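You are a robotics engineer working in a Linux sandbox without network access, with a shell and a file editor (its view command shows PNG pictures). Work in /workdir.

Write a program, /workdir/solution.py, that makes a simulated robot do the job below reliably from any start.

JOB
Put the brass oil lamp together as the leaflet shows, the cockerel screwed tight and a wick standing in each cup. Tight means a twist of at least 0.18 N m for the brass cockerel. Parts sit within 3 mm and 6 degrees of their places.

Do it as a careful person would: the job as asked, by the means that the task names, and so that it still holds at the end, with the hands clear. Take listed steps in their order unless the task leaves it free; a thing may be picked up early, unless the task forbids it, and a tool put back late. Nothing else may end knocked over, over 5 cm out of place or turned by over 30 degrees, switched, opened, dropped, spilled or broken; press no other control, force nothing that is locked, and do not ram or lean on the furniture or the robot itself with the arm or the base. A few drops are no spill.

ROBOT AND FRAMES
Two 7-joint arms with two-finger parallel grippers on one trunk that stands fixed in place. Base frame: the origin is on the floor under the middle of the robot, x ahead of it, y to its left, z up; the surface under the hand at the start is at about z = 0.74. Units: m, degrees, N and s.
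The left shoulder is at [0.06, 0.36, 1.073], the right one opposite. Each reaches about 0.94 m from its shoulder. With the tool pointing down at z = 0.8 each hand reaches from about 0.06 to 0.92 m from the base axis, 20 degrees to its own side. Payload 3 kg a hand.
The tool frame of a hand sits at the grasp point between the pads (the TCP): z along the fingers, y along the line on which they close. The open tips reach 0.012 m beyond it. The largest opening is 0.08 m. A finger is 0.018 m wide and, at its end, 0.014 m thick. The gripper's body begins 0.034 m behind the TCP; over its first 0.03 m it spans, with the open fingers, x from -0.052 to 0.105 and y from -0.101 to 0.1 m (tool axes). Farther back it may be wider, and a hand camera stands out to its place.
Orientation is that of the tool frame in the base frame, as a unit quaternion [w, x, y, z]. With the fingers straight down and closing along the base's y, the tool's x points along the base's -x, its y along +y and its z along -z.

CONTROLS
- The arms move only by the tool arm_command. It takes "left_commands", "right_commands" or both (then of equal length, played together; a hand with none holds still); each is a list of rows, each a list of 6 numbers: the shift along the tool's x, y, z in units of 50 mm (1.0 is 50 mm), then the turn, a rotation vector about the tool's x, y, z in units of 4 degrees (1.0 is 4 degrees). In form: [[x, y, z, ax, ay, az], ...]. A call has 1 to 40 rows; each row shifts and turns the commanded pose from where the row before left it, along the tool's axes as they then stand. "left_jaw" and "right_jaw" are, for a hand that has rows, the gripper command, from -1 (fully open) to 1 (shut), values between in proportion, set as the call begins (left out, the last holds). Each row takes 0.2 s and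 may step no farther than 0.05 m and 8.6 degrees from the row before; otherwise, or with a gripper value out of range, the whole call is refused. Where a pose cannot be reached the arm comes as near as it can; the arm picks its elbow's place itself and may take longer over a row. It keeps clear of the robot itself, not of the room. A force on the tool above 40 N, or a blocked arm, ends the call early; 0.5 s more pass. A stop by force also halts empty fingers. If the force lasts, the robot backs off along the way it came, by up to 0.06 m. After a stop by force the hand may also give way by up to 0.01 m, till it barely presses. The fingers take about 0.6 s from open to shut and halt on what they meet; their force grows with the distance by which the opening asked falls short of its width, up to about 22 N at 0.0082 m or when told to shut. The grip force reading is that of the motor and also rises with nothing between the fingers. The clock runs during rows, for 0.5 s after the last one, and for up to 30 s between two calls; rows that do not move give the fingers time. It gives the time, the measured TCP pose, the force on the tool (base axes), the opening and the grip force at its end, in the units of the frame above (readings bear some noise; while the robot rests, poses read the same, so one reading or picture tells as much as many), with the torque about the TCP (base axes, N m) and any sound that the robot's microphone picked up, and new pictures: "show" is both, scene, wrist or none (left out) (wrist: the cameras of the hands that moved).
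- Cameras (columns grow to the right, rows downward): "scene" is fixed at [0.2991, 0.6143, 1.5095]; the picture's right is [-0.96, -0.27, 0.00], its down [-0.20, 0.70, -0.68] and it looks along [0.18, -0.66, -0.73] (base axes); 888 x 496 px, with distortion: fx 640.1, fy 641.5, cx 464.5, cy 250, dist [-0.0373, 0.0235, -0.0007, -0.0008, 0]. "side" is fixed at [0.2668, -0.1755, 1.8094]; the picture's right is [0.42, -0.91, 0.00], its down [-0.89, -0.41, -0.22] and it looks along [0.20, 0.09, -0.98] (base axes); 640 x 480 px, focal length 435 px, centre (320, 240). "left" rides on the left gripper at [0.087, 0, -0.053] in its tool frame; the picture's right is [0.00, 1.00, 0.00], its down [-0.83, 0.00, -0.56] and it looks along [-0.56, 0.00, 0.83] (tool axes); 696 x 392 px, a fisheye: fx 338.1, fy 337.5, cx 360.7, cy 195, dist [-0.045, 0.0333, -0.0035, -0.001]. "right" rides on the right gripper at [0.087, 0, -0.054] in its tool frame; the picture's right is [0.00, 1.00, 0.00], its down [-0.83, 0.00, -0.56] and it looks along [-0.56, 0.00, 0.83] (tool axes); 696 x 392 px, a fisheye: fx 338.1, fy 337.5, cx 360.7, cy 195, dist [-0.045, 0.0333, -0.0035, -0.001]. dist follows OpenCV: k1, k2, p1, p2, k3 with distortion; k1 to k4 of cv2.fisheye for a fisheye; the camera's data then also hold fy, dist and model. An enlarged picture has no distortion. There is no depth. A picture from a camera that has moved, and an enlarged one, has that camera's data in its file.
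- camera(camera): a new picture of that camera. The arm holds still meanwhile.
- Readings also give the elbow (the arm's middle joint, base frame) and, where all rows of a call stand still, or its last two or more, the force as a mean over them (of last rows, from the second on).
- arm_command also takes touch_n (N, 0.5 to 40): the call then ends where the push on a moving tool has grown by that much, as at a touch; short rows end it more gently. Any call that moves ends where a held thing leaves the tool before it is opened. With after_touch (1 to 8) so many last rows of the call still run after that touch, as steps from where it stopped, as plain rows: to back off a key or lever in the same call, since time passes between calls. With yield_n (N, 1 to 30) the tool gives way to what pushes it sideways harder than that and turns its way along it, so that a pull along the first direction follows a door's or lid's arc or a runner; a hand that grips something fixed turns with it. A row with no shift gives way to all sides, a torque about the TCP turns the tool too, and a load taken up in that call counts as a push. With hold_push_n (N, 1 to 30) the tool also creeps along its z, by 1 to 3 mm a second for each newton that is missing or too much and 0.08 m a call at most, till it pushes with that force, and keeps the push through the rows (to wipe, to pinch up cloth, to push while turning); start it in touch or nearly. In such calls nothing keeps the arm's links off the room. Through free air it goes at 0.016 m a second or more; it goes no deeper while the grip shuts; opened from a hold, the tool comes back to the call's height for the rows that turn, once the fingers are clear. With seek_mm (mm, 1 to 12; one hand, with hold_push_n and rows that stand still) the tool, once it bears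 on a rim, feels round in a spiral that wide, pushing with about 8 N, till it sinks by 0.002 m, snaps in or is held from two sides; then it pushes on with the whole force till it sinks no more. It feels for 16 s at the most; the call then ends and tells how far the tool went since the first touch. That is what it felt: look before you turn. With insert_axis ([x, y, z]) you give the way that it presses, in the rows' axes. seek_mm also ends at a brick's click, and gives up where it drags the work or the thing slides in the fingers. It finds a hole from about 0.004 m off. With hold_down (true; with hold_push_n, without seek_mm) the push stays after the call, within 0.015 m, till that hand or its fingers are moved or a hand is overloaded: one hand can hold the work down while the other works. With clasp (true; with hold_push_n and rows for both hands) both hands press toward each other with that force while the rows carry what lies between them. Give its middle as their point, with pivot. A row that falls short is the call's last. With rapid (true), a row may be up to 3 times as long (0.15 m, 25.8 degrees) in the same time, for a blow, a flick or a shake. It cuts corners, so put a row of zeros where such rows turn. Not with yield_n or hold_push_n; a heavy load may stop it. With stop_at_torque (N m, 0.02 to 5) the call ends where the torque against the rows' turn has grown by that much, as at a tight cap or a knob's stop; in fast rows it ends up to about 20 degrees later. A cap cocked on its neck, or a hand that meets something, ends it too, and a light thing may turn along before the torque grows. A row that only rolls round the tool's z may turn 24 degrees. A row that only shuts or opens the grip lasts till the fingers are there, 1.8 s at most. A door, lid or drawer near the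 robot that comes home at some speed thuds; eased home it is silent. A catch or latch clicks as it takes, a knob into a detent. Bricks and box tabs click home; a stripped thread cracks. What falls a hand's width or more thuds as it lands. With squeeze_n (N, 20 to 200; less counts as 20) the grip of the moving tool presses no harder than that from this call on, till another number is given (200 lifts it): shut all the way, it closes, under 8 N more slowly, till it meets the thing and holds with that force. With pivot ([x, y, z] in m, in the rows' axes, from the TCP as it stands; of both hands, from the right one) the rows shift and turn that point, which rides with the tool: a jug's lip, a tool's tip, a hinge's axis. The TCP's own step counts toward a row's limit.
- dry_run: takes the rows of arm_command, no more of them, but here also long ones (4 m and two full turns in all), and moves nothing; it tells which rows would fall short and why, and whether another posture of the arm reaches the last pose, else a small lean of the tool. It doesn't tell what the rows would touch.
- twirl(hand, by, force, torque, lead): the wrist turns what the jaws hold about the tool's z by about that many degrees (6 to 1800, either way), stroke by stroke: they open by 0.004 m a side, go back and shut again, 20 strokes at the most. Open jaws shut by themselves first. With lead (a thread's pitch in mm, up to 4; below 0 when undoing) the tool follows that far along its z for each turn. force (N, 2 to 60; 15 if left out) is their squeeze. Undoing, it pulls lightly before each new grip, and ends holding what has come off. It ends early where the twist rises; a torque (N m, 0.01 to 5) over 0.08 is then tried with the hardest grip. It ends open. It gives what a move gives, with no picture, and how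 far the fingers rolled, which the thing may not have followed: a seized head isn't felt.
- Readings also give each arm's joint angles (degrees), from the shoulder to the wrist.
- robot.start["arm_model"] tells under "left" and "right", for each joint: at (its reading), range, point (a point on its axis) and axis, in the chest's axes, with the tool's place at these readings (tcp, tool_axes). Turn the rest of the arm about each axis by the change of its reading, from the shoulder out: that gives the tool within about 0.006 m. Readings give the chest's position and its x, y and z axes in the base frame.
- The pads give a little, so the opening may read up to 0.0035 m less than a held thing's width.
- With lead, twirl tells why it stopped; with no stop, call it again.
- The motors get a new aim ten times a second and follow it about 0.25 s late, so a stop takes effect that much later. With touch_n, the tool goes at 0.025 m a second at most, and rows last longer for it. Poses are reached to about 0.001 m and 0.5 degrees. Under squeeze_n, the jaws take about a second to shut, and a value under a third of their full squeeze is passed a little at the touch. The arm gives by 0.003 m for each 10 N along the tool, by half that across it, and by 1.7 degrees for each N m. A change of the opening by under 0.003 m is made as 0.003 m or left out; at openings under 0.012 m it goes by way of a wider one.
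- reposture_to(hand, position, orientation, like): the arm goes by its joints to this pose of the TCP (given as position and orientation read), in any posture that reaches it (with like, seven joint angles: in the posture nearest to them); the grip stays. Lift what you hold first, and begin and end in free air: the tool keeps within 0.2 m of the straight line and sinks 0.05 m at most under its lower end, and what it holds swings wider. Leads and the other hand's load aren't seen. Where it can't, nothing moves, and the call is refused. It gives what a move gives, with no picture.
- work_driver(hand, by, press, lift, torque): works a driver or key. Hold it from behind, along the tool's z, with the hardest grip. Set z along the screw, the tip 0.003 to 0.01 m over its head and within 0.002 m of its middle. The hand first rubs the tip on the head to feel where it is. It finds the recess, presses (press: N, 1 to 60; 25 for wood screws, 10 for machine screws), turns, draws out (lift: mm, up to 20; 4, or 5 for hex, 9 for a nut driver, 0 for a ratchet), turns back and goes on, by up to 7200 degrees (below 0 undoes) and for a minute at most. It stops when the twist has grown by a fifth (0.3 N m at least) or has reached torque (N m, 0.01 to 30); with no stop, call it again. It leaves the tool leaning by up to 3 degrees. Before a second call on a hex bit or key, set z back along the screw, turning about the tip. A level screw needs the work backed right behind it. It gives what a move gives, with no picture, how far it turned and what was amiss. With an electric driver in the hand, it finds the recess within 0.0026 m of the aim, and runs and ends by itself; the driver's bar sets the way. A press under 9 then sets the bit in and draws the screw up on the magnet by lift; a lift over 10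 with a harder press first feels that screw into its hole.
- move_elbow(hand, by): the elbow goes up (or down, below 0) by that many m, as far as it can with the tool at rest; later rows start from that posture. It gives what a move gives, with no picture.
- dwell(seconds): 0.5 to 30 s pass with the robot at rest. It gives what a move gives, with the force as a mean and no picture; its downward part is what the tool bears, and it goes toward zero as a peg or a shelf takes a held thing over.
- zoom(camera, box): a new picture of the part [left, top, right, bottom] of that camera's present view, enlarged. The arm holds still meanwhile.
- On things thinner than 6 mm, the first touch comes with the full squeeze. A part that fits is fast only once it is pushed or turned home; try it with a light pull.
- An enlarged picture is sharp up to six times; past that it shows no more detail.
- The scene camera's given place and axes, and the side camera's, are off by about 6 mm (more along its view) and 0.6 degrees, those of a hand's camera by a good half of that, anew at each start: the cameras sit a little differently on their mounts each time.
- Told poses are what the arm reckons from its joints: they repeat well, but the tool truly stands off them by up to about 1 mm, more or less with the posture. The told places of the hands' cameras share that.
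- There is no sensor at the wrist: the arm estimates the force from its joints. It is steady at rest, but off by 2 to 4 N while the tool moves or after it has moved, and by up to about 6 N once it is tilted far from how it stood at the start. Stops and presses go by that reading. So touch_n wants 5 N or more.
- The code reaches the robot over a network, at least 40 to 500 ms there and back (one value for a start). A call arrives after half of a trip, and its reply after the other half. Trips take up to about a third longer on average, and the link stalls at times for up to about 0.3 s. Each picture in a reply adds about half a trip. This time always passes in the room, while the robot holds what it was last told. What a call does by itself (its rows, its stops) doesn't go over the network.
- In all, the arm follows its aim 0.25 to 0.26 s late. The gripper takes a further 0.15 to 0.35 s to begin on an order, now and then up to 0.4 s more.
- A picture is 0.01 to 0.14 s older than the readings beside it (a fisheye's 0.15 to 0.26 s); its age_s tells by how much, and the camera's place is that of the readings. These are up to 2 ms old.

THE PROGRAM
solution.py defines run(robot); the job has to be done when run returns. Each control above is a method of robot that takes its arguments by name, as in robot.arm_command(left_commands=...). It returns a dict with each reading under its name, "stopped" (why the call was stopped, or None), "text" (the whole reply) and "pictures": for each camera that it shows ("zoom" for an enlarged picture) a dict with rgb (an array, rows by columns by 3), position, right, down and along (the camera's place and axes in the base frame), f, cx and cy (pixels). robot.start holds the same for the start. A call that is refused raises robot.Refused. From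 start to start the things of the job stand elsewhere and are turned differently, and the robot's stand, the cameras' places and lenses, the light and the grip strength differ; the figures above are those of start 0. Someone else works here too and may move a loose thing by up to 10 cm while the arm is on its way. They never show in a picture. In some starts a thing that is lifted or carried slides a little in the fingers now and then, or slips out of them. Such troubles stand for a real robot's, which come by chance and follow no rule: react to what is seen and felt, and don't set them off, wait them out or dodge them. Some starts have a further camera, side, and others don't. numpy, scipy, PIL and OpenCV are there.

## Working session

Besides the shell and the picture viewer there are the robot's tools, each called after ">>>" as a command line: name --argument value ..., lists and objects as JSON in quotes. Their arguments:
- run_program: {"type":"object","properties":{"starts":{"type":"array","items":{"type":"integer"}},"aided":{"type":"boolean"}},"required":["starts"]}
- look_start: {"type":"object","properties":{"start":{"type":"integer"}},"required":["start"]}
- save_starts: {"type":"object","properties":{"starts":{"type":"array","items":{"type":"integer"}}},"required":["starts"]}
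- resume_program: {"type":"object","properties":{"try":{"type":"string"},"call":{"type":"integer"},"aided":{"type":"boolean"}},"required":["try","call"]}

Start 0 reads:
time: 0.0
left_position: [0.4791, 0.0762, 1.049]
left_orientation: [-0.001, 0.0, 1.0, 0.0]
left_ft_force: [0.0, 0.0, 0.0]
left_moment: [0.0, 0.0, 0.0]
left_finger_gap: 0.08
left_grip_force: 0.1
left_joint angles: [29.5, -5.6, 4.5, 128.5, 0.5, 57.2, 33.7]
left_elbow: [0.101, 0.3292, 1.396]
right_position: [0.4539, -0.4159, 0.9937]
right_orientation: [0.0, -0.001, 1.0, 0.0]
right_ft_force: [0.0, 0.0, 0.0]
right_moment: [0.0, 0.0, 0.0]
right_finger_gap: 0.08
right_grip_force: 0.0
right_joint angles: [-10.3, -19.9, 2.2, 152.2, 1.0, 47.7, -9.0]
right_elbow: [0.031, -0.3512, 1.398]
chest position: [0.0001, -0.0001, 1.073]
chest axes: [[1.0, 0.0004, 0.0], [-0.0004, 1.0, 0.0], [0.0, 0.0, 1.0]]
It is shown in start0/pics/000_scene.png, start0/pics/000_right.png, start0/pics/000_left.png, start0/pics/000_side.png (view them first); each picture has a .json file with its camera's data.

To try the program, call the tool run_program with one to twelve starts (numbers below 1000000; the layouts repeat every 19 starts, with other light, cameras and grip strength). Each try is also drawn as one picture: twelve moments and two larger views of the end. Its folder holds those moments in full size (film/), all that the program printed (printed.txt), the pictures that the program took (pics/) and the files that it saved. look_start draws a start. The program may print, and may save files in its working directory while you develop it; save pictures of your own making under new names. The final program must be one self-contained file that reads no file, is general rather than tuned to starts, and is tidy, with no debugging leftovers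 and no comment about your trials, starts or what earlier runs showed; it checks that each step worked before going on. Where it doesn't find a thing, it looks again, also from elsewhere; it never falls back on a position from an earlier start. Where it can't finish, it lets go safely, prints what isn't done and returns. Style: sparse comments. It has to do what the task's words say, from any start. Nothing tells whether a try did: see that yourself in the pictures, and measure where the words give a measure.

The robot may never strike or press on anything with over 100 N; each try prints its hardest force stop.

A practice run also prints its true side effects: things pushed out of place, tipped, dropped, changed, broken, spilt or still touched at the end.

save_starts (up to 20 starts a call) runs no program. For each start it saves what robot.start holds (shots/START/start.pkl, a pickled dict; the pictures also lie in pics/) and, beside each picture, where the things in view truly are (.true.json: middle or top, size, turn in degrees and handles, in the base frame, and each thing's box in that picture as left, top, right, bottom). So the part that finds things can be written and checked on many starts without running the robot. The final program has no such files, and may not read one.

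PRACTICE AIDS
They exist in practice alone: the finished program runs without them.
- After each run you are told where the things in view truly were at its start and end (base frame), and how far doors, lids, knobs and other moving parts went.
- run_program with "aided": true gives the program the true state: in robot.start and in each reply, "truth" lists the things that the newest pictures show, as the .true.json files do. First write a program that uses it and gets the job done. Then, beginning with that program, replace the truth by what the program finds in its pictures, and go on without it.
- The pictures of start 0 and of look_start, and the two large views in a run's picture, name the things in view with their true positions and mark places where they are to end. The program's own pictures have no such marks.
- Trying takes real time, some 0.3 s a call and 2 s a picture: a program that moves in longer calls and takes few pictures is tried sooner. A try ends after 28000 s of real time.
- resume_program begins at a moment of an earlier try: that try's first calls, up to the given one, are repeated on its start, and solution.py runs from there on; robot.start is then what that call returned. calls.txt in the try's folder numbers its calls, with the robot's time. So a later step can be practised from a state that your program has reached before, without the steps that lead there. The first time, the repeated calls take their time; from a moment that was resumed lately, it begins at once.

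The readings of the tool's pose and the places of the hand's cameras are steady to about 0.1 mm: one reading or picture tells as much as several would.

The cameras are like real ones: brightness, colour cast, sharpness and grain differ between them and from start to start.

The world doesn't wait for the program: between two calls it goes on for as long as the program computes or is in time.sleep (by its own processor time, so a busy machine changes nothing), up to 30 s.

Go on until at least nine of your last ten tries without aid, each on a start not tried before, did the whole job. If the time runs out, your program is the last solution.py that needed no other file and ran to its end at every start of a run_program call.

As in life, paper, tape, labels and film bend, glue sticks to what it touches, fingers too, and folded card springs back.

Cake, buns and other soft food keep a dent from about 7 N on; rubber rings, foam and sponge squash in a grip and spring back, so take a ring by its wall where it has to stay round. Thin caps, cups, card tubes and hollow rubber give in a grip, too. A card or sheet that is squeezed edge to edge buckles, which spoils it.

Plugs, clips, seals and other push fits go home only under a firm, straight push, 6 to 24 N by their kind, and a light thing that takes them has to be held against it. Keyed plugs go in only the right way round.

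```bash
cd /workdir; ls -laR . | head -60; cat start0/pics/*.json; nproc; free -g; python3 -c "import cv2, numpy, scipy; print(cv2.__version__, numpy.__version__, scipy.__version__)"
```

```text
.:
total 16
drwxr-xr-x  4 agent agent 4096 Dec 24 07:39 .
drwxr-xr-x 22 root  root  4096 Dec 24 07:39 ..
drwxr-xr-x  2 agent agent 4096 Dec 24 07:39 pics
drwxr-xr-x  3 agent agent 4096 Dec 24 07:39 start0

./pics:
total 8
drwxr-xr-x 2 agent agent 4096 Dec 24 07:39 .
drwxr-xr-x 4 agent agent 4096 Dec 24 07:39 ..

./start0:
total 12
drwxr-xr-x 3 agent agent 4096 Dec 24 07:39 .
drwxr-xr-x 4 agent agent 4096 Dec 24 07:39 ..
drwxr-xr-x 2 agent agent 4096 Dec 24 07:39 pics

./start0/pics:
total 1960
drwxr-xr-x 2 agent agent   4096 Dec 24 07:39 .
drwxr-xr-x 3 agent agent   4096 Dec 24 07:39 ..
-rw-r--r-- 1 agent agent    269 Jan  1  1970 000_left.json
-rw-r--r-- 1 agent agent 422020 Jan  1  1970 000_left.png
-rw-r--r-- 1 agent agent    271 Jan  1  1970 000_right.json
-rw-r--r-- 1 agent agent 375372 Jan  1  1970 000_right.png
-rw-r--r-- 1 agent agent    278 Jan  1  1970 000_scene.json
-rw-r--r-- 1 agent agent 700947 Jan  1  1970 000_scene.png
-rw-r--r-- 1 agent agent    199 Jan  1  1970 000_side.json
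-rw-r--r-- 1 agent agent 471686 Jan  1  1970 000_side.png
{"position": [0.3926, 0.0755, 1.1026], "right": [-0.001, 1.0, 0.0019], "down": [0.8271, -0.0002, 0.562], "along": [0.562, 0.0022, -0.8271], "f": 338.1, "cx": 360.7, "cy": 195.0, "fy": 337.5, "dist": [-0.045, 0.0333, -0.0035, -0.001], "model": "fisheye", "age_s": 0.226}{"position": [0.367, -0.4168, 1.0472], "right": [-0.0019, 1.0, 0.0012], "down": [0.8262, 0.0008, 0.5633], "along": [0.5633, 0.0021, -0.8262], "f": 338.1, "cx": 360.7, "cy": 195.0, "fy": 337.5, "dist": [-0.045, 0.0333, -0.0035, -0.001], "model": "fisheye", "age_s": 0.218}{"position": [0.2991, 0.6143, 1.5095], "right": [-0.9635, -0.2678, 0.0], "down": [-0.1952, 0.7023, -0.6845], "along": [0.1833, -0.6595, -0.729], "f": 640.1, "cx": 464.5, "cy": 250.0, "fy": 641.5, "dist": [-0.0373, 0.0235, -0.0007, -0.0008, 0], "model": "radial", "age_s": 0.133}{"position": [0.2668, -0.1755, 1.8094], "right": [0.4214, -0.9069, 0.0], "down": [-0.8852, -0.4113, -0.2173], "along": [0.1971, 0.0916, -0.9761], "f": 434.8, "cx": 320.0, "cy": 240.0, "age_s": 0.125}2
               total        used        free      shared  buff/cache   available
Mem:               3           0           3           0           0           3
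Swap:              0           0           0
4.12.0 2.3.5 1.16.1
```

View /workdir/start0/pics/000_scene.png

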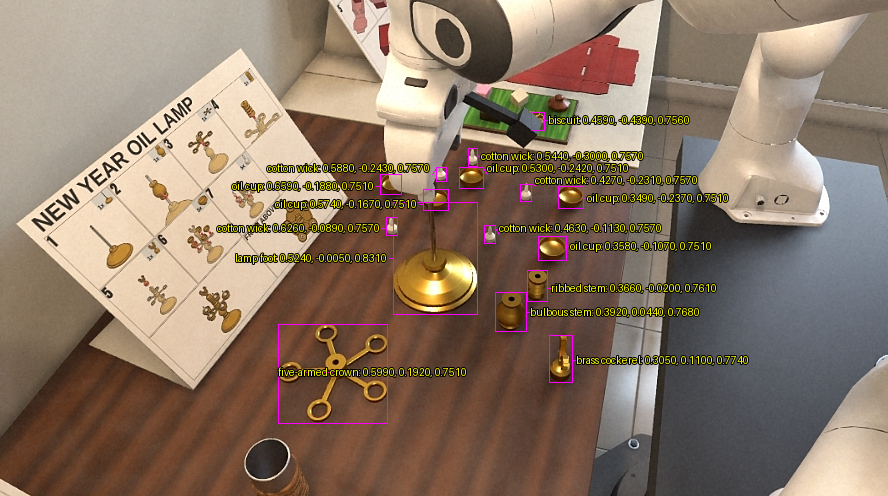

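View /workdir/start0/pics/000_right.png

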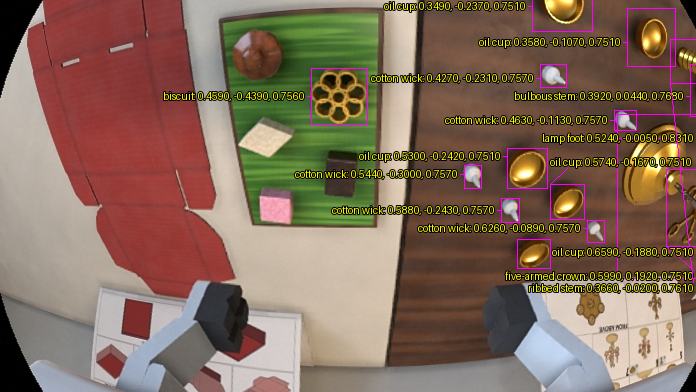

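View /workdir/start0/pics/000_left.png

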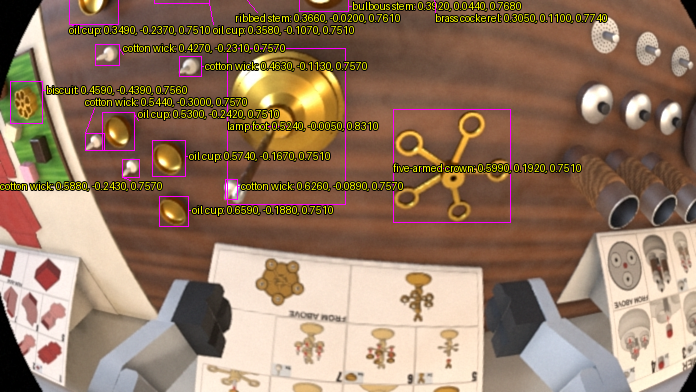

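View /workdir/start0/pics/000_side.png

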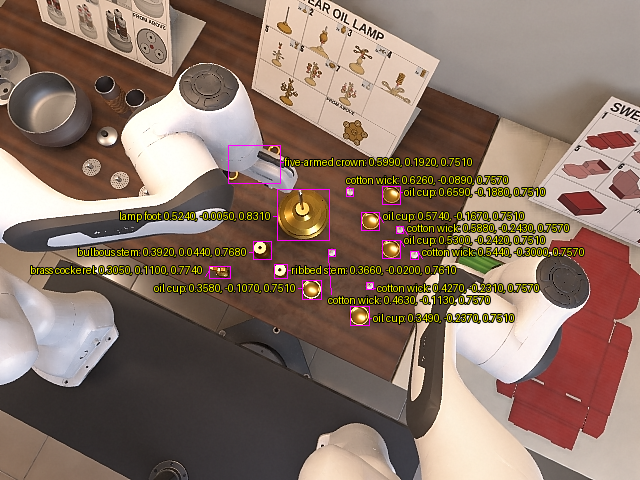

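>>> save_starts --starts '[0,1,2,3,4,5,6,7,8,9,10,11,12,13,14,15,16,17,18]'

```text
shots/0: start.pkl, pics/000_scene.true.json, pics/000_right.true.json, pics/000_left.true.json, pics/000_side.true.json
shots/1: start.pkl, pics/000_scene.true.json, pics/000_right.true.json, pics/000_left.true.json, pics/000_side.true.json
shots/2: start.pkl, pics/000_scene.true.json, pics/000_right.true.json, pics/000_left.true.json, pics/000_side.true.json
shots/3: start.pkl, pics/000_scene.true.json, pics/000_right.true.json, pics/000_left.true.json, pics/000_side.true.json
shots/4: start.pkl, pics/000_scene.true.json, pics/000_right.true.json, pics/000_left.true.json, pics/000_side.true.json
shots/5: start.pkl, pics/000_scene.true.json, pics/000_right.true.json, pics/000_left.true.json, pics/000_side.true.json
shots/6: start.pkl, pics/000_scene.true.json, pics/000_right.true.json, pics/000_left.true.json, pics/000_side.true.json
shots/7: start.pkl, pics/000_scene.true.json, pics/000_right.true.json, pics/000_left.true.json, pics/000_side.true.json
shots/8: start.pkl, pics/000_scene.true.json, pics/000_right.true.json, pics/000_left.true.json, pics/000_side.true.json
shots/9: start.pkl, pics/000_scene.true.json, pics/000_right.true.json, pics/000_left.true.json, pics/000_side.true.json
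shots/10: start.pkl, pics/000_scene.true.json, pics/000_right.true.json, pics/000_left.true.json, pics/000_side.true.json
shots/11: start.pkl, pics/000_scene.true.json, pics/000_right.true.json, pics/000_left.true.json, pics/000_side.true.json
shots/12: start.pkl, pics/000_scene.true.json, pics/000_right.true.json, pics/000_left.true.json, pics/000_side.true.json
shots/13: start.pkl, pics/000_scene.true.json, pics/000_right.true.json, pics/000_left.true.json, pics/000_side.true.json
shots/14: start.pkl, pics/000_scene.true.json, pics/000_right.true.json, pics/000_left.true.json, pics/000_side.true.json
shots/15: start.pkl, pics/000_scene.true.json, pics/000_right.true.json, pics/000_left.true.json, pics/000_side.true.json
shots/16: start.pkl, pics/000_scene.true.json, pics/000_right.true.json, pics/000_left.true.json, pics/000_side.true.json
shots/17: start.pkl, pics/000_scene.true.json, pics/000_right.true.json, pics/000_left.true.json, pics/000_side.true.json
shots/18: start.pkl, pics/000_scene.true.json, pics/000_right.true.json, pics/000_left.true.json, pics/000_side.true.json
```

```bash
cd /workdir; ls -R shots | head -40; cat shots/0/pics/*scene*.true.json; python3 -c "
import pickle
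d=pickle.load(open('shots/0/start.pkl','rb'))
for k,v in d.items():
    if k=='pictures':
        for c,p in v.items(): print(c,{a:(b if a!='rgb' else b.shape) for a,b in p.items()})
    else: print(k,repr(v))
"
```

```text
shots:
0
1
10
11
12
13
14
15
16
17
18
2
3
4
5
6
7
8
9

shots/0:
pics
start.pkl

shots/0/pics:
000_left.json
000_left.png
000_left.true.json
000_right.json
000_right.png
000_right.true.json
000_scene.json
000_scene.png
000_scene.true.json
000_side.json
000_side.png
000_side.true.json

shots/1:
{"time_s": 0.0, "things": [{"name": "lamp foot", "centre": [0.524, -0.005, 0.831], "size": [0.132, 0.132, 0.182], "yaw": 175.0, "tilt": 0, "foot_top_z": [0.74, 0.922], "box": [393, 202, 477, 314]}, {"name": "bulbous stem", "centre": [0.392, 0.044, 0.768], "size": [0.044, 0.042, 0.056], "yaw": 140.0, "tilt": 0, "foot_top_z": [0.74, 0.796], "box": [495, 292, 526, 331]}, {"name": "five-armed crown", "centre": [0.599, 0.192, 0.751], "size": [0.156, 0.151, 0.022], "yaw": 74.0, "tilt": 0, "foot_top_z": [0.74, 0.762], "box": [278, 324, 387, 423]}, {"name": "ribbed stem", "centre": [0.366, -0.02, 0.761], "size": [0.027, 0.025, 0.042], "yaw": 21.0, "tilt": 0, "foot_top_z": [0.74, 0.782], "box": [527, 270, 547, 301]}, {"name": "oil cup", "centre": [0.659, -0.188, 0.751], "size": [0.044, 0.044, 0.022], "yaw": 59.0, "tilt": 0, "foot_top_z": [0.74, 0.762], "box": [380, 174, 401, 194]}, {"name": "cotton wick", "centre": [0.626, -0.089, 0.757], "size": [0.018, 0.018, 0.034], "yaw": -165.0, "tilt": 0, "foot_top_z": [0.74, 0.774], "box": [386, 217, 397, 235]}, {"name": "oil cup", "centre": [0.349, -0.237, 0.751], "size": [0.044, 0.044, 0.022], "yaw": 101.0, "tilt": 0, "foot_top_z": [0.74, 0.762], "box": [558, 186, 583, 208]}, {"name": "cotton wick", "centre": [0.427, -0.231, 0.757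], "size": [0.018, 0.018, 0.034], "yaw": 33.0, "tilt": 0, "foot_top_z": [0.74, 0.774], "box": [520, 184, 531, 201]}, {"name": "oil cup", "centre": [0.358, -0.107, 0.751], "size": [0.044, 0.044, 0.022], "yaw": 69.0, "tilt": 0, "foot_top_z": [0.74, 0.762], "box": [538, 236, 566, 260]}, {"name": "cotton wick", "centre": [0.544, -0.3, 0.757], "size": [0.018, 0.018, 0.034], "yaw": 96.0, "tilt": 0, "foot_top_z": [0.74, 0.774], "box": [468, 148, 477, 166]}, {"name": "oil cup", "centre": [0.574, -0.167, 0.751], "size": [0.044, 0.044, 0.022], "yaw": 7.0, "tilt": 0, "foot_top_z": [0.74, 0.762], "box": [423, 189, 448, 210]}, {"name": "cotton wick", "centre": [0.463, -0.113, 0.757], "size": [0.018, 0.018, 0.034], "yaw": -157.0, "tilt": 0, "foot_top_z": [0.74, 0.774], "box": [484, 225, 495, 243]}, {"name": "oil cup", "centre": [0.53, -0.242, 0.751], "size": [0.044, 0.044, 0.022], "yaw": 3.0, "tilt": 0, "foot_top_z": [0.74, 0.762], "box": [459, 167, 483, 188]}, {"name": "cotton wick", "centre": [0.588, -0.243, 0.757], "size": [0.018, 0.018, 0.034], "yaw": 151.0, "tilt": 0, "foot_top_z": [0.74, 0.774], "box": [436, 167, 446, 181]}, {"name": "brass cockerel", "centre": [0.305, 0.11, 0.774], "size": [0.047, 0.03, 0.068], "yaw": -74.0, "tilt": 0, "foot_top_z": [0.74, 0.808], "box": [549, 335, 572, 382]}, {"name": "biscuit", "centre": [0.459, -0.439, 0.756], "size": [0.049, 0.049, 0.016], "yaw": -90.0, "tilt": 0, "foot_top_z": [0.748, 0.764], "box": [531, 112, 544, 130]}]}stopped None
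text 'time: 0.0\nleft_position: [0.4791, 0.0762, 1.049]\nleft_orientation: [-0.001, 0.0, 1.0, 0.0]\nleft_ft_force: [0.0, 0.0, 0.0]\nleft_moment: [0.0, 0.0, 0.0]\nleft_finger_gap: 0.08\nleft_grip_force: 0.1\nleft_joint angles: [29.5, -5.6, 4.5, 128.5, 0.5, 57.2, 33.7]\nleft_elbow: [0.101, 0.3292, 1.396]\nright_position: [0.4539, -0.4159, 0.9937]\nright_orientation: [0.0, -0.001, 1.0, 0.0]\nright_ft_force: [0.0, 0.0, 0.0]\nright_moment: [0.0, 0.0, 0.0]\nright_finger_gap: 0.08\nright_grip_force: 0.0\nright_joint angles: [-10.3, -19.9, 2.2, 152.2, 1.0, 47.7, -9.0]\nright_elbow: [0.031, -0.3512, 1.398]\nchest position: [0.0001, -0.0001, 1.073]\nchest axes: [[1.0, 0.0004, 0.0], [-0.0004, 1.0, 0.0], [0.0, 0.0, 1.0]]'
time 0.0
left_position [0.4791, 0.0762, 1.049]
left_orientation [-0.001, 0.0, 1.0, 0.0]
left_ft_force [0.0, 0.0, 0.0]
left_moment [0.0, 0.0, 0.0]
left_finger_gap 0.08
left_grip_force 0.1
left_joint angles [29.5, -5.6, 4.5, 128.5, 0.5, 57.2, 33.7]
left_elbow [0.101, 0.3292, 1.396]
right_position [0.4539, -0.4159, 0.9937]
right_orientation [0.0, -0.001, 1.0, 0.0]
right_ft_force [0.0, 0.0, 0.0]
right_moment [0.0, 0.0, 0.0]
right_finger_gap 0.08
right_grip_force 0.0
right_joint angles [-10.3, -19.9, 2.2, 152.2, 1.0, 47.7, -9.0]
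right_elbow [0.031, -0.3512, 1.398]
chest position [0.0001, -0.0001, 1.073]
chest axes [[1.0, 0.0004, 0.0], [-0.0004, 1.0, 0.0], [0.0, 0.0, 1.0]]
scene {'position': array([0.2991, 0.6143, 1.5095]), 'right': array([-0.9635, -0.2678,  0.    ]), 'down': array([-0.1952,  0.7023, -0.6845]), 'along': array([ 0.1833, -0.6595, -0.729 ]), 'f': 640.1, 'cx': 464.5, 'cy': 250.0, 'fy': 641.5, 'dist': array([-0.0373,  0.0235, -0.0007, -0.0008,  0.    ]), 'model': 'radial', 'age_s': 0.133, 'rgb': (496, 888, 3)}
right {'position': array([ 0.367 , -0.4168,  1.0472]), 'right': array([-0.0019,  1.    ,  0.0012]), 'down': array([8.262e-01, 8.000e-04, 5.633e-01]), 'along': array([ 0.5633,  0.0021, -0.8262]), 'f': 338.1, 'cx': 360.7, 'cy': 195.0, 'fy': 337.5, 'dist': array([-0.045 ,  0.0333, -0.0035, -0.001 ]), 'model': 'fisheye', 'age_s': 0.218, 'rgb': (392, 696, 3)}
left {'position': array([0.3926, 0.0755, 1.1026]), 'right': array([-0.001 ,  1.    ,  0.0019]), 'down': array([ 8.271e-01, -2.000e-04,  5.620e-01]), 'along': array([ 0.562 ,  0.0022, -0.8271]), 'f': 338.1, 'cx': 360.7, 'cy': 195.0, 'fy': 337.5, 'dist': array([-0.045 ,  0.0333, -0.0035, -0.001 ]), 'model': 'fisheye', 'age_s': 0.226, 'rgb': (392, 696, 3)}
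side {'position': array([ 0.2668, -0.1755,  1.8094]), 'right': array([ 0.4214, -0.9069,  0.    ]), 'down': array([-0.8852, -0.4113, -0.2173]), 'along': array([ 0.1971,  0.0916, -0.9761]), 'f': 434.8, 'cx': 320.0, 'cy': 240.0, 'age_s': 0.125, 'rgb': (480, 640, 3)}
arm_model {'left': {'at': [29.51, -5.6, 4.54, 128.48, 0.54, 57.21, 33.74], 'range': [[-164.0, 164.0], [-99.0, 99.0], [-164.0, 164.0], [6.0, 174.0], [-164.0, 164.0], [-33.0, 179.0], [-209.0, 119.0]], 'point': [[0.06, 0.36, 0.0], [0.06, 0.36, 0.0], [0.0331, 0.3752, 0.3145], [0.1012, 0.3292, 0.3225], [0.4061, 0.1246, 0.1833], [0.4061, 0.1246, 0.1833], [0.4791, 0.0758, 0.0761]], 'axis': [[0.0, 0.0, -1.0], [0.4926, 0.8703, 0.0], [0.085, -0.0481, -0.9952], [0.5595, 0.8288, 0.0077], [-0.6983, 0.4664, 0.5431], [0.5553, 0.8316, -0.0002], [0.0016, -0.0008, 1.0]], 'slides': [False, False, False, False, False, False, False], 'tcp': [0.479, 0.0759, -0.0239], 'tool_axes': [[-1.0, -0.0002, 0.0016], [-0.0002, 1.0, 0.0008], [-0.0016, 0.0008, -1.0]]}, 'right': {'at': [-10.31, -19.92, 2.23, 152.22, 1.04, 47.68, -8.98], 'range': [[-164.0, 164.0], [-99.0, 99.0], [-164.0, 164.0], [6.0, 174.0], [-164.0, 164.0], [-33.0, 179.0], [-209.0, 119.0]], 'point': [[0.06, -0.36, 0.0], [0.06, -0.36, 0.0], [-0.0459, -0.3407, 0.2971], [0.0309, -0.3514, 0.3252], [0.3666, -0.4025, 0.1277], [0.3666, -0.4025, 0.1277], [0.4535, -0.4162, 0.0207]], 'axis': [[0.0, 0.0, 1.0], [0.179, 0.9838, 0.0], [-0.3351, 0.061, 0.9402], [0.1429, 0.9897, -0.0133], [0.7306, -0.1145, -0.6732], [0.155, 0.9879, 0.0002], [0.0002, 0.0001, -1.0]], 'slides': [False, False, False, False, False, False, False], 'tcp': [0.4535, -0.4161, -0.0793], 'tool_axes': [[-1.0, -0.0012, -0.0002], [-0.0012, 1.0, 0.0001], [0.0002, 0.0001, -1.0]]}}
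```

```bash
cd /workdir; mkdir -p dev; cat > dev/mont.py <<'E'
import pickle, numpy as np, cv2, sys
for cam in ['scene','side','left','right']:
    ims=[]
    for s in range(19):
        d=pickle.load(open(f'shots/{s}/start.pkl','rb'))
        p=d['pictures'].get(cam)
        if p is None: continue
        im=cv2.resize(p['rgb'][...,::-1],(592,330) if cam!='side' else (440,330),interpolation=cv2.INTER_AREA).copy()
        cv2.putText(im,str(s),(5,25),0,0.9,(0,0,255),2)
        ims.append(im)
    while len(ims)%9: ims.append(np.zeros_like(ims[0]))
    for k in range(len(ims)//9):
        cv2.imwrite(f'dev/m_{cam}{k}.jpg',np.vstack([np.hstack(ims[k*9+i*3:k*9+i*3+3]) for i in range(3)]))
E
python3 dev/mont.py; ls dev; python3 - <<'E'
import pickle,json,glob
for s in range(19):
    d=pickle.load(open(f'/workdir/shots/{s}/start.pkl','rb'))
    print(s,d['left_position'],d['right_position'],d['chest position'],d['pictures']['scene']['position'],d['pictures']['scene']['rgb'].shape,d['pictures']['left']['rgb'].shape, d['pictures']['left']['f'], d['pictures']['left'].get('model'))
    T={}
    for f in glob.glob(f'/workdir/shots/{s}/pics/*.true.json'):
        for t in json.load(open(f))['things']:
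            T[(t['name'],tuple(t['centre']))]=t
    for k in sorted(T):
        t=T[k]
        print('    ',t['name'],t['centre'],t['size'],t['yaw'],t['tilt'],t['foot_top_z']) if s<3 else None
    from collections import Counter
    print('   ',dict(Counter(k[0] for k in T)))
E
```

```text
m_left0.jpg
m_left1.jpg
m_left2.jpg
m_right0.jpg
m_right1.jpg
m_right2.jpg
m_scene0.jpg
m_scene1.jpg
m_scene2.jpg
m_side0.jpg
m_side1.jpg
m_side2.jpg
mont.py
0 [0.4791, 0.0762, 1.049] [0.4539, -0.4159, 0.9937] [0.0001, -0.0001, 1.073] [0.2991 0.6143 1.5095] (496, 888, 3) (392, 696, 3) 338.1 fisheye
     biscuit [0.459, -0.439, 0.756] [0.049, 0.049, 0.016] -90.0 0 [0.748, 0.764]
     brass cockerel [0.305, 0.11, 0.774] [0.047, 0.03, 0.068] -74.0 0 [0.74, 0.808]
     bulbous stem [0.392, 0.044, 0.768] [0.044, 0.042, 0.056] 140.0 0 [0.74, 0.796]
     cotton wick [0.427, -0.231, 0.757] [0.018, 0.018, 0.034] 33.0 0 [0.74, 0.774]
     cotton wick [0.463, -0.113, 0.757] [0.018, 0.018, 0.034] -157.0 0 [0.74, 0.774]
     cotton wick [0.544, -0.3, 0.757] [0.018, 0.018, 0.034] 96.0 0 [0.74, 0.774]
     cotton wick [0.588, -0.243, 0.757] [0.018, 0.018, 0.034] 151.0 0 [0.74, 0.774]
     cotton wick [0.626, -0.089, 0.757] [0.018, 0.018, 0.034] -165.0 0 [0.74, 0.774]
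     five-armed crown [0.599, 0.192, 0.751] [0.156, 0.151, 0.022] 74.0 0 [0.74, 0.762]
     lamp foot [0.524, -0.005, 0.831] [0.132, 0.132, 0.182] 175.0 0 [0.74, 0.922]
     oil cup [0.349, -0.237, 0.751] [0.044, 0.044, 0.022] 101.0 0 [0.74, 0.762]
     oil cup [0.358, -0.107, 0.751] [0.044, 0.044, 0.022] 69.0 0 [0.74, 0.762]
     oil cup [0.53, -0.242, 0.751] [0.044, 0.044, 0.022] 3.0 0 [0.74, 0.762]
     oil cup [0.574, -0.167, 0.751] [0.044, 0.044, 0.022] 7.0 0 [0.74, 0.762]
     oil cup [0.659, -0.188, 0.751] [0.044, 0.044, 0.022] 59.0 0 [0.74, 0.762]
     ribbed stem [0.366, -0.02, 0.761] [0.027, 0.025, 0.042] 21.0 0 [0.74, 0.782]
    {'lamp foot': 1, 'bulbous stem': 1, 'five-armed crown': 1, 'ribbed stem': 1, 'oil cup': 5, 'cotton wick': 5, 'brass cockerel': 1, 'biscuit': 1}
1 [0.6665, 0.1975, 1.0448] [0.5576, -0.2484, 1.0378] [0.0, -0.0, 1.073] [ 0.9092 -0.3353  1.5959] (496, 888, 3) (392, 696, 3) 338.1 fisheye
     brass cockerel [0.343, 0.233, 0.774] [0.047, 0.03, 0.068] -19.0 0 [0.74, 0.808]
     bulbous stem [0.445, 0.176, 0.768] [0.044, 0.042, 0.056] 83.0 0 [0.74, 0.796]
     cotton wick [0.386, 0.006, 0.757] [0.018, 0.018, 0.034] -5.0 0 [0.74, 0.774]
     cotton wick [0.407, -0.119, 0.757] [0.018, 0.018, 0.034] 57.0 0 [0.74, 0.774]
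     cotton wick [0.61, -0.25, 0.757] [0.018, 0.018, 0.034] 101.0 0 [0.74, 0.774]
     cotton wick [0.664, 0.002, 0.757] [0.018, 0.018, 0.034] 11.0 0 [0.74, 0.774]
     cotton wick [0.677, -0.079, 0.757] [0.018, 0.018, 0.034] 78.0 0 [0.74, 0.774]
     five-armed crown [0.615, 0.241, 0.751] [0.156, 0.151, 0.022] -103.0 0 [0.74, 0.762]
     fudge [0.591, -0.389, 0.758] [0.044, 0.03, 0.02] -6.0 0 [0.748, 0.768]
     lamp foot [0.568, 0.043, 0.831] [0.132, 0.132, 0.182] 91.0 0 [0.74, 0.922]
     oil cup [0.407, -0.239, 0.751] [0.044, 0.044, 0.022] -71.0 0 [0.74, 0.762]
     oil cup [0.411, -0.048, 0.751] [0.044, 0.044, 0.022] -82.0 0 [0.74, 0.762]
     oil cup [0.541, -0.176, 0.751] [0.044, 0.044, 0.022] -23.0 0 [0.74, 0.762]
     oil cup [0.641, -0.182, 0.751] [0.044, 0.044, 0.022] 149.0 0 [0.74, 0.762]
     oil cup [0.694, -0.263, 0.751] [0.044, 0.044, 0.022] 13.0 0 [0.74, 0.762]
     ribbed stem [0.431, 0.113, 0.761] [0.027, 0.025, 0.042] -114.0 0 [0.74, 0.782]
    {'lamp foot': 1, 'bulbous stem': 1, 'five-armed crown': 1, 'ribbed stem': 1, 'oil cup': 5, 'cotton wick': 5, 'brass cockerel': 1, 'fudge': 1}
2 [0.5287, 0.1861, 1.0864] [0.4718, -0.3054, 1.0001] [0.0002, -0.0, 1.0729] [0.9434 0.4405 1.6059] (496, 888, 3) (392, 696, 3) 338.1 fisheye
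     biscuit [0.559, -0.389, 0.756] [0.049, 0.049, 0.016] -90.0 0 [0.748, 0.764]
     brass cockerel [0.476, 0.115, 0.774] [0.047, 0.03, 0.068] -145.0 0 [0.74, 0.808]
     bulbous stem [0.493, 0.037, 0.768] [0.044, 0.042, 0.056] 99.0 0 [0.74, 0.796]
     cotton wick [0.455, -0.215, 0.757] [0.018, 0.018, 0.034] -146.0 0 [0.74, 0.774]
     cotton wick [0.639, -0.187, 0.757] [0.018, 0.018, 0.034] 87.0 0 [0.74, 0.774]
     cotton wick [0.734, -0.204, 0.757] [0.018, 0.018, 0.034] -163.0 0 [0.74, 0.774]
     cotton wick [0.772, -0.204, 0.757] [0.018, 0.018, 0.034] -85.0 0 [0.74, 0.774]
     cotton wick [0.782, -0.279, 0.757] [0.018, 0.018, 0.034] -103.0 0 [0.74, 0.774]
     five-armed crown [0.716, 0.294, 0.751] [0.156, 0.151, 0.022] -89.0 0 [0.74, 0.762]
     lamp foot [0.678, 0.056, 0.831] [0.132, 0.132, 0.182] -35.0 0 [0.74, 0.922]
     oil cup [0.391, -0.143, 0.751] [0.044, 0.044, 0.022] 143.0 0 [0.74, 0.762]
     oil cup [0.411, 0.195, 0.751] [0.044, 0.044, 0.022] -113.0 0 [0.74, 0.762]
     oil cup [0.415, -0.066, 0.751] [0.044, 0.044, 0.022] -135.0 0 [0.74, 0.762]
     oil cup [0.592, -0.13, 0.751] [0.044, 0.044, 0.022] -80.0 0 [0.74, 0.762]
     oil cup [0.62, -0.261, 0.751] [0.044, 0.044, 0.022] -56.0 0 [0.74, 0.762]
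     ribbed stem [0.396, 0.022, 0.761] [0.027, 0.025, 0.042] 63.0 0 [0.74, 0.782]
    {'lamp foot': 1, 'bulbous stem': 1, 'five-armed crown': 1, 'ribbed stem': 1, 'oil cup': 5, 'cotton wick': 5, 'brass cockerel': 1, 'biscuit': 1}
3 [0.5093, 0.0788, 1.0209] [0.5513, -0.4016, 1.0324] [0.0001, -0.0001, 1.073] [0.2395 0.6646 1.3414] (496, 888, 3) (392, 696, 3) 338.1 fisheye
    {'lamp foot': 1, 'bulbous stem': 1, 'five-armed crown': 1, 'ribbed stem': 1, 'oil cup': 5, 'cotton wick': 5, 'brass cockerel': 1, 'fudge': 1}
4 [0.6341, 0.2753, 1.0269] [0.5735, -0.2215, 0.9873] [-0.0001, 0.0001, 1.073] [0.1809 1.127  1.5382] (496, 888, 3) (392, 696, 3) 338.1 fisheye
    {'lamp foot': 1, 'bulbous stem': 1, 'five-armed crown': 1, 'ribbed stem': 1, 'oil cup': 5, 'cotton wick': 5, 'brass cockerel': 1, 'biscuit': 1}
5 [0.5133, 0.2885, 1.0287] [0.5944, -0.219, 0.995] [-0.0001, -0.0001, 1.073] [0.9024 0.6143 1.4642] (496, 888, 3) (392, 696, 3) 338.1 fisheye
    {'lamp foot': 1, 'bulbous stem': 1, 'five-armed crown': 1, 'ribbed stem': 1, 'oil cup': 5, 'cotton wick': 5, 'brass cockerel': 1, 'fudge': 1}
6 [0.5323, 0.2112, 0.986] [0.49, -0.2504, 1.0487] [-0.0001, -0.0001, 1.0731] [0.0957 1.0161 1.5391] (496, 888, 3) (392, 696, 3) 338.1 fisheye
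    {'lamp foot': 1, 'bulbous stem': 1, 'five-armed crown': 1, 'ribbed stem': 1, 'oil cup': 5, 'cotton wick': 5, 'brass cockerel': 1, 'pittu tube': 1}
7 [0.652, 0.2023, 1.029] [0.4312, -0.3187, 1.0748] [0.0, 0.0001, 1.073] [0.2291 0.5831 1.39  ] (496, 888, 3) (392, 696, 3) 338.1 fisheye
    {'lamp foot': 1, 'bulbous stem': 1, 'five-armed crown': 1, 'ribbed stem': 1, 'oil cup': 5, 'cotton wick': 5, 'brass cockerel': 1, 'pittu tube': 1}
8 [0.5664, 0.0984, 0.9973] [0.4238, -0.2999, 1.0955] [0.0001, -0.0, 1.0731] [0.1329 0.6576 1.3411] (496, 888, 3) (392, 696, 3) 338.1 fisheye
    {'lamp foot': 1, 'bulbous stem': 1, 'five-armed crown': 1, 'ribbed stem': 1, 'oil cup': 5, 'cotton wick': 5, 'brass cockerel': 1, 'pittu tube': 1}
9 [0.6255, 0.2641, 1.0594] [0.6027, -0.2154, 1.0577] [-0.0001, 0.0, 1.073] [-0.0714 -0.7368  1.5202] (496, 888, 3) (392, 696, 3) 338.1 fisheye
    {'lamp foot': 1, 'bulbous stem': 1, 'five-armed crown': 1, 'ribbed stem': 1, 'oil cup': 5, 'cotton wick': 5, 'brass cockerel': 1, 'biscuit': 1}
10 [0.5077, 0.2837, 1.0526] [0.6291, -0.2483, 1.019] [0.0001, 0.0001, 1.073] [1.021  0.6139 1.92  ] (496, 888, 3) (392, 696, 3) 338.1 fisheye
    {'lamp foot': 1, 'bulbous stem': 1, 'five-armed crown': 1, 'ribbed stem': 1, 'oil cup': 5, 'cotton wick': 5, 'brass cockerel': 1, 'biscuit': 1}
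11 [0.4937, 0.2311, 1.0081] [0.5098, -0.175, 1.0553] [-0.0001, 0.0001, 1.073] [0.9266 0.6337 1.5472] (496, 888, 3) (392, 696, 3) 338.1 fisheye
    {'lamp foot': 1, 'bulbous stem': 1, 'five-armed crown': 1, 'ribbed stem': 1, 'oil cup': 5, 'cotton wick': 5, 'brass cockerel': 1, 'biscuit': 1}
12 [0.5206, 0.2264, 1.0414] [0.5819, -0.3509, 1.0609] [0.0001, -0.0, 1.073] [ 0.966  -0.5263  1.4779] (496, 888, 3) (392, 696, 3) 338.1 fisheye
    {'lamp foot': 1, 'bulbous stem': 1, 'five-armed crown': 1, 'ribbed stem': 1, 'oil cup': 5, 'cotton wick': 5, 'brass cockerel': 1, 'biscuit': 1}
13 [0.6202, 0.1796, 1.0703] [0.4571, -0.273, 1.027] [0.0001, 0.0, 1.0729] [ 0.6779 -0.5955  1.612 ] (496, 888, 3) (392, 696, 3) 338.1 fisheye
    {'lamp foot': 1, 'bulbous stem': 1, 'five-armed crown': 1, 'ribbed stem': 1, 'oil cup': 5, 'cotton wick': 5, 'brass cockerel': 1, 'pittu tube': 1}
14 [0.5128, 0.2785, 1.024] [0.5864, -0.1158, 1.0389] [0.0001, -0.0002, 1.0729] [0.3444 1.1821 1.565 ] (496, 888, 3) (392, 696, 3) 338.1 fisheye
    {'lamp foot': 1, 'bulbous stem': 1, 'five-armed crown': 1, 'ribbed stem': 1, 'oil cup': 5, 'cotton wick': 5, 'brass cockerel': 1, 'fudge': 1}
15 [0.6081, 0.2319, 0.9985] [0.5929, -0.2046, 1.0933] [0.0, -0.0002, 1.073] [ 1.0013 -0.3384  1.6373] (496, 888, 3) (392, 696, 3) 338.1 fisheye
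    {'lamp foot': 1, 'bulbous stem': 1, 'five-armed crown': 1, 'ribbed stem': 1, 'oil cup': 5, 'cotton wick': 5, 'brass cockerel': 1, 'pittu tube': 1}
16 [0.4967, 0.1583, 1.0011] [0.4938, -0.2712, 1.0779] [0.0001, -0.0001, 1.073] [0.9184 0.8392 1.6591] (496, 888, 3) (392, 696, 3) 338.1 fisheye
    {'lamp foot': 1, 'bulbous stem': 1, 'five-armed crown': 1, 'ribbed stem': 1, 'oil cup': 5, 'cotton wick': 5, 'brass cockerel': 1, 'pittu tube': 1}
17 [0.4793, 0.0724, 1.0115] [0.4104, -0.3385, 1.067] [-0.0, -0.0001, 1.0729] [0.7741 0.3517 1.6188] (496, 888, 3) (392, 696, 3) 338.1 fisheye
    {'lamp foot': 1, 'bulbous stem': 1, 'five-armed crown': 1, 'ribbed stem': 1, 'oil cup': 5, 'cotton wick': 5, 'brass cockerel': 1, 'sieve disc': 1}
18 [0.4816, 0.2215, 1.0368] [0.6207, -0.1958, 1.044] [-0.0, 0.0002, 1.0732] [ 0.2073 -0.6364  1.3725] (496, 888, 3) (392, 696, 3) 338.1 fisheye
    {'lamp foot': 1, 'bulbous stem': 1, 'five-armed crown': 1, 'ribbed stem': 1, 'oil cup': 5, 'cotton wick': 5, 'brass cockerel': 1, 'biscuit': 1}
```

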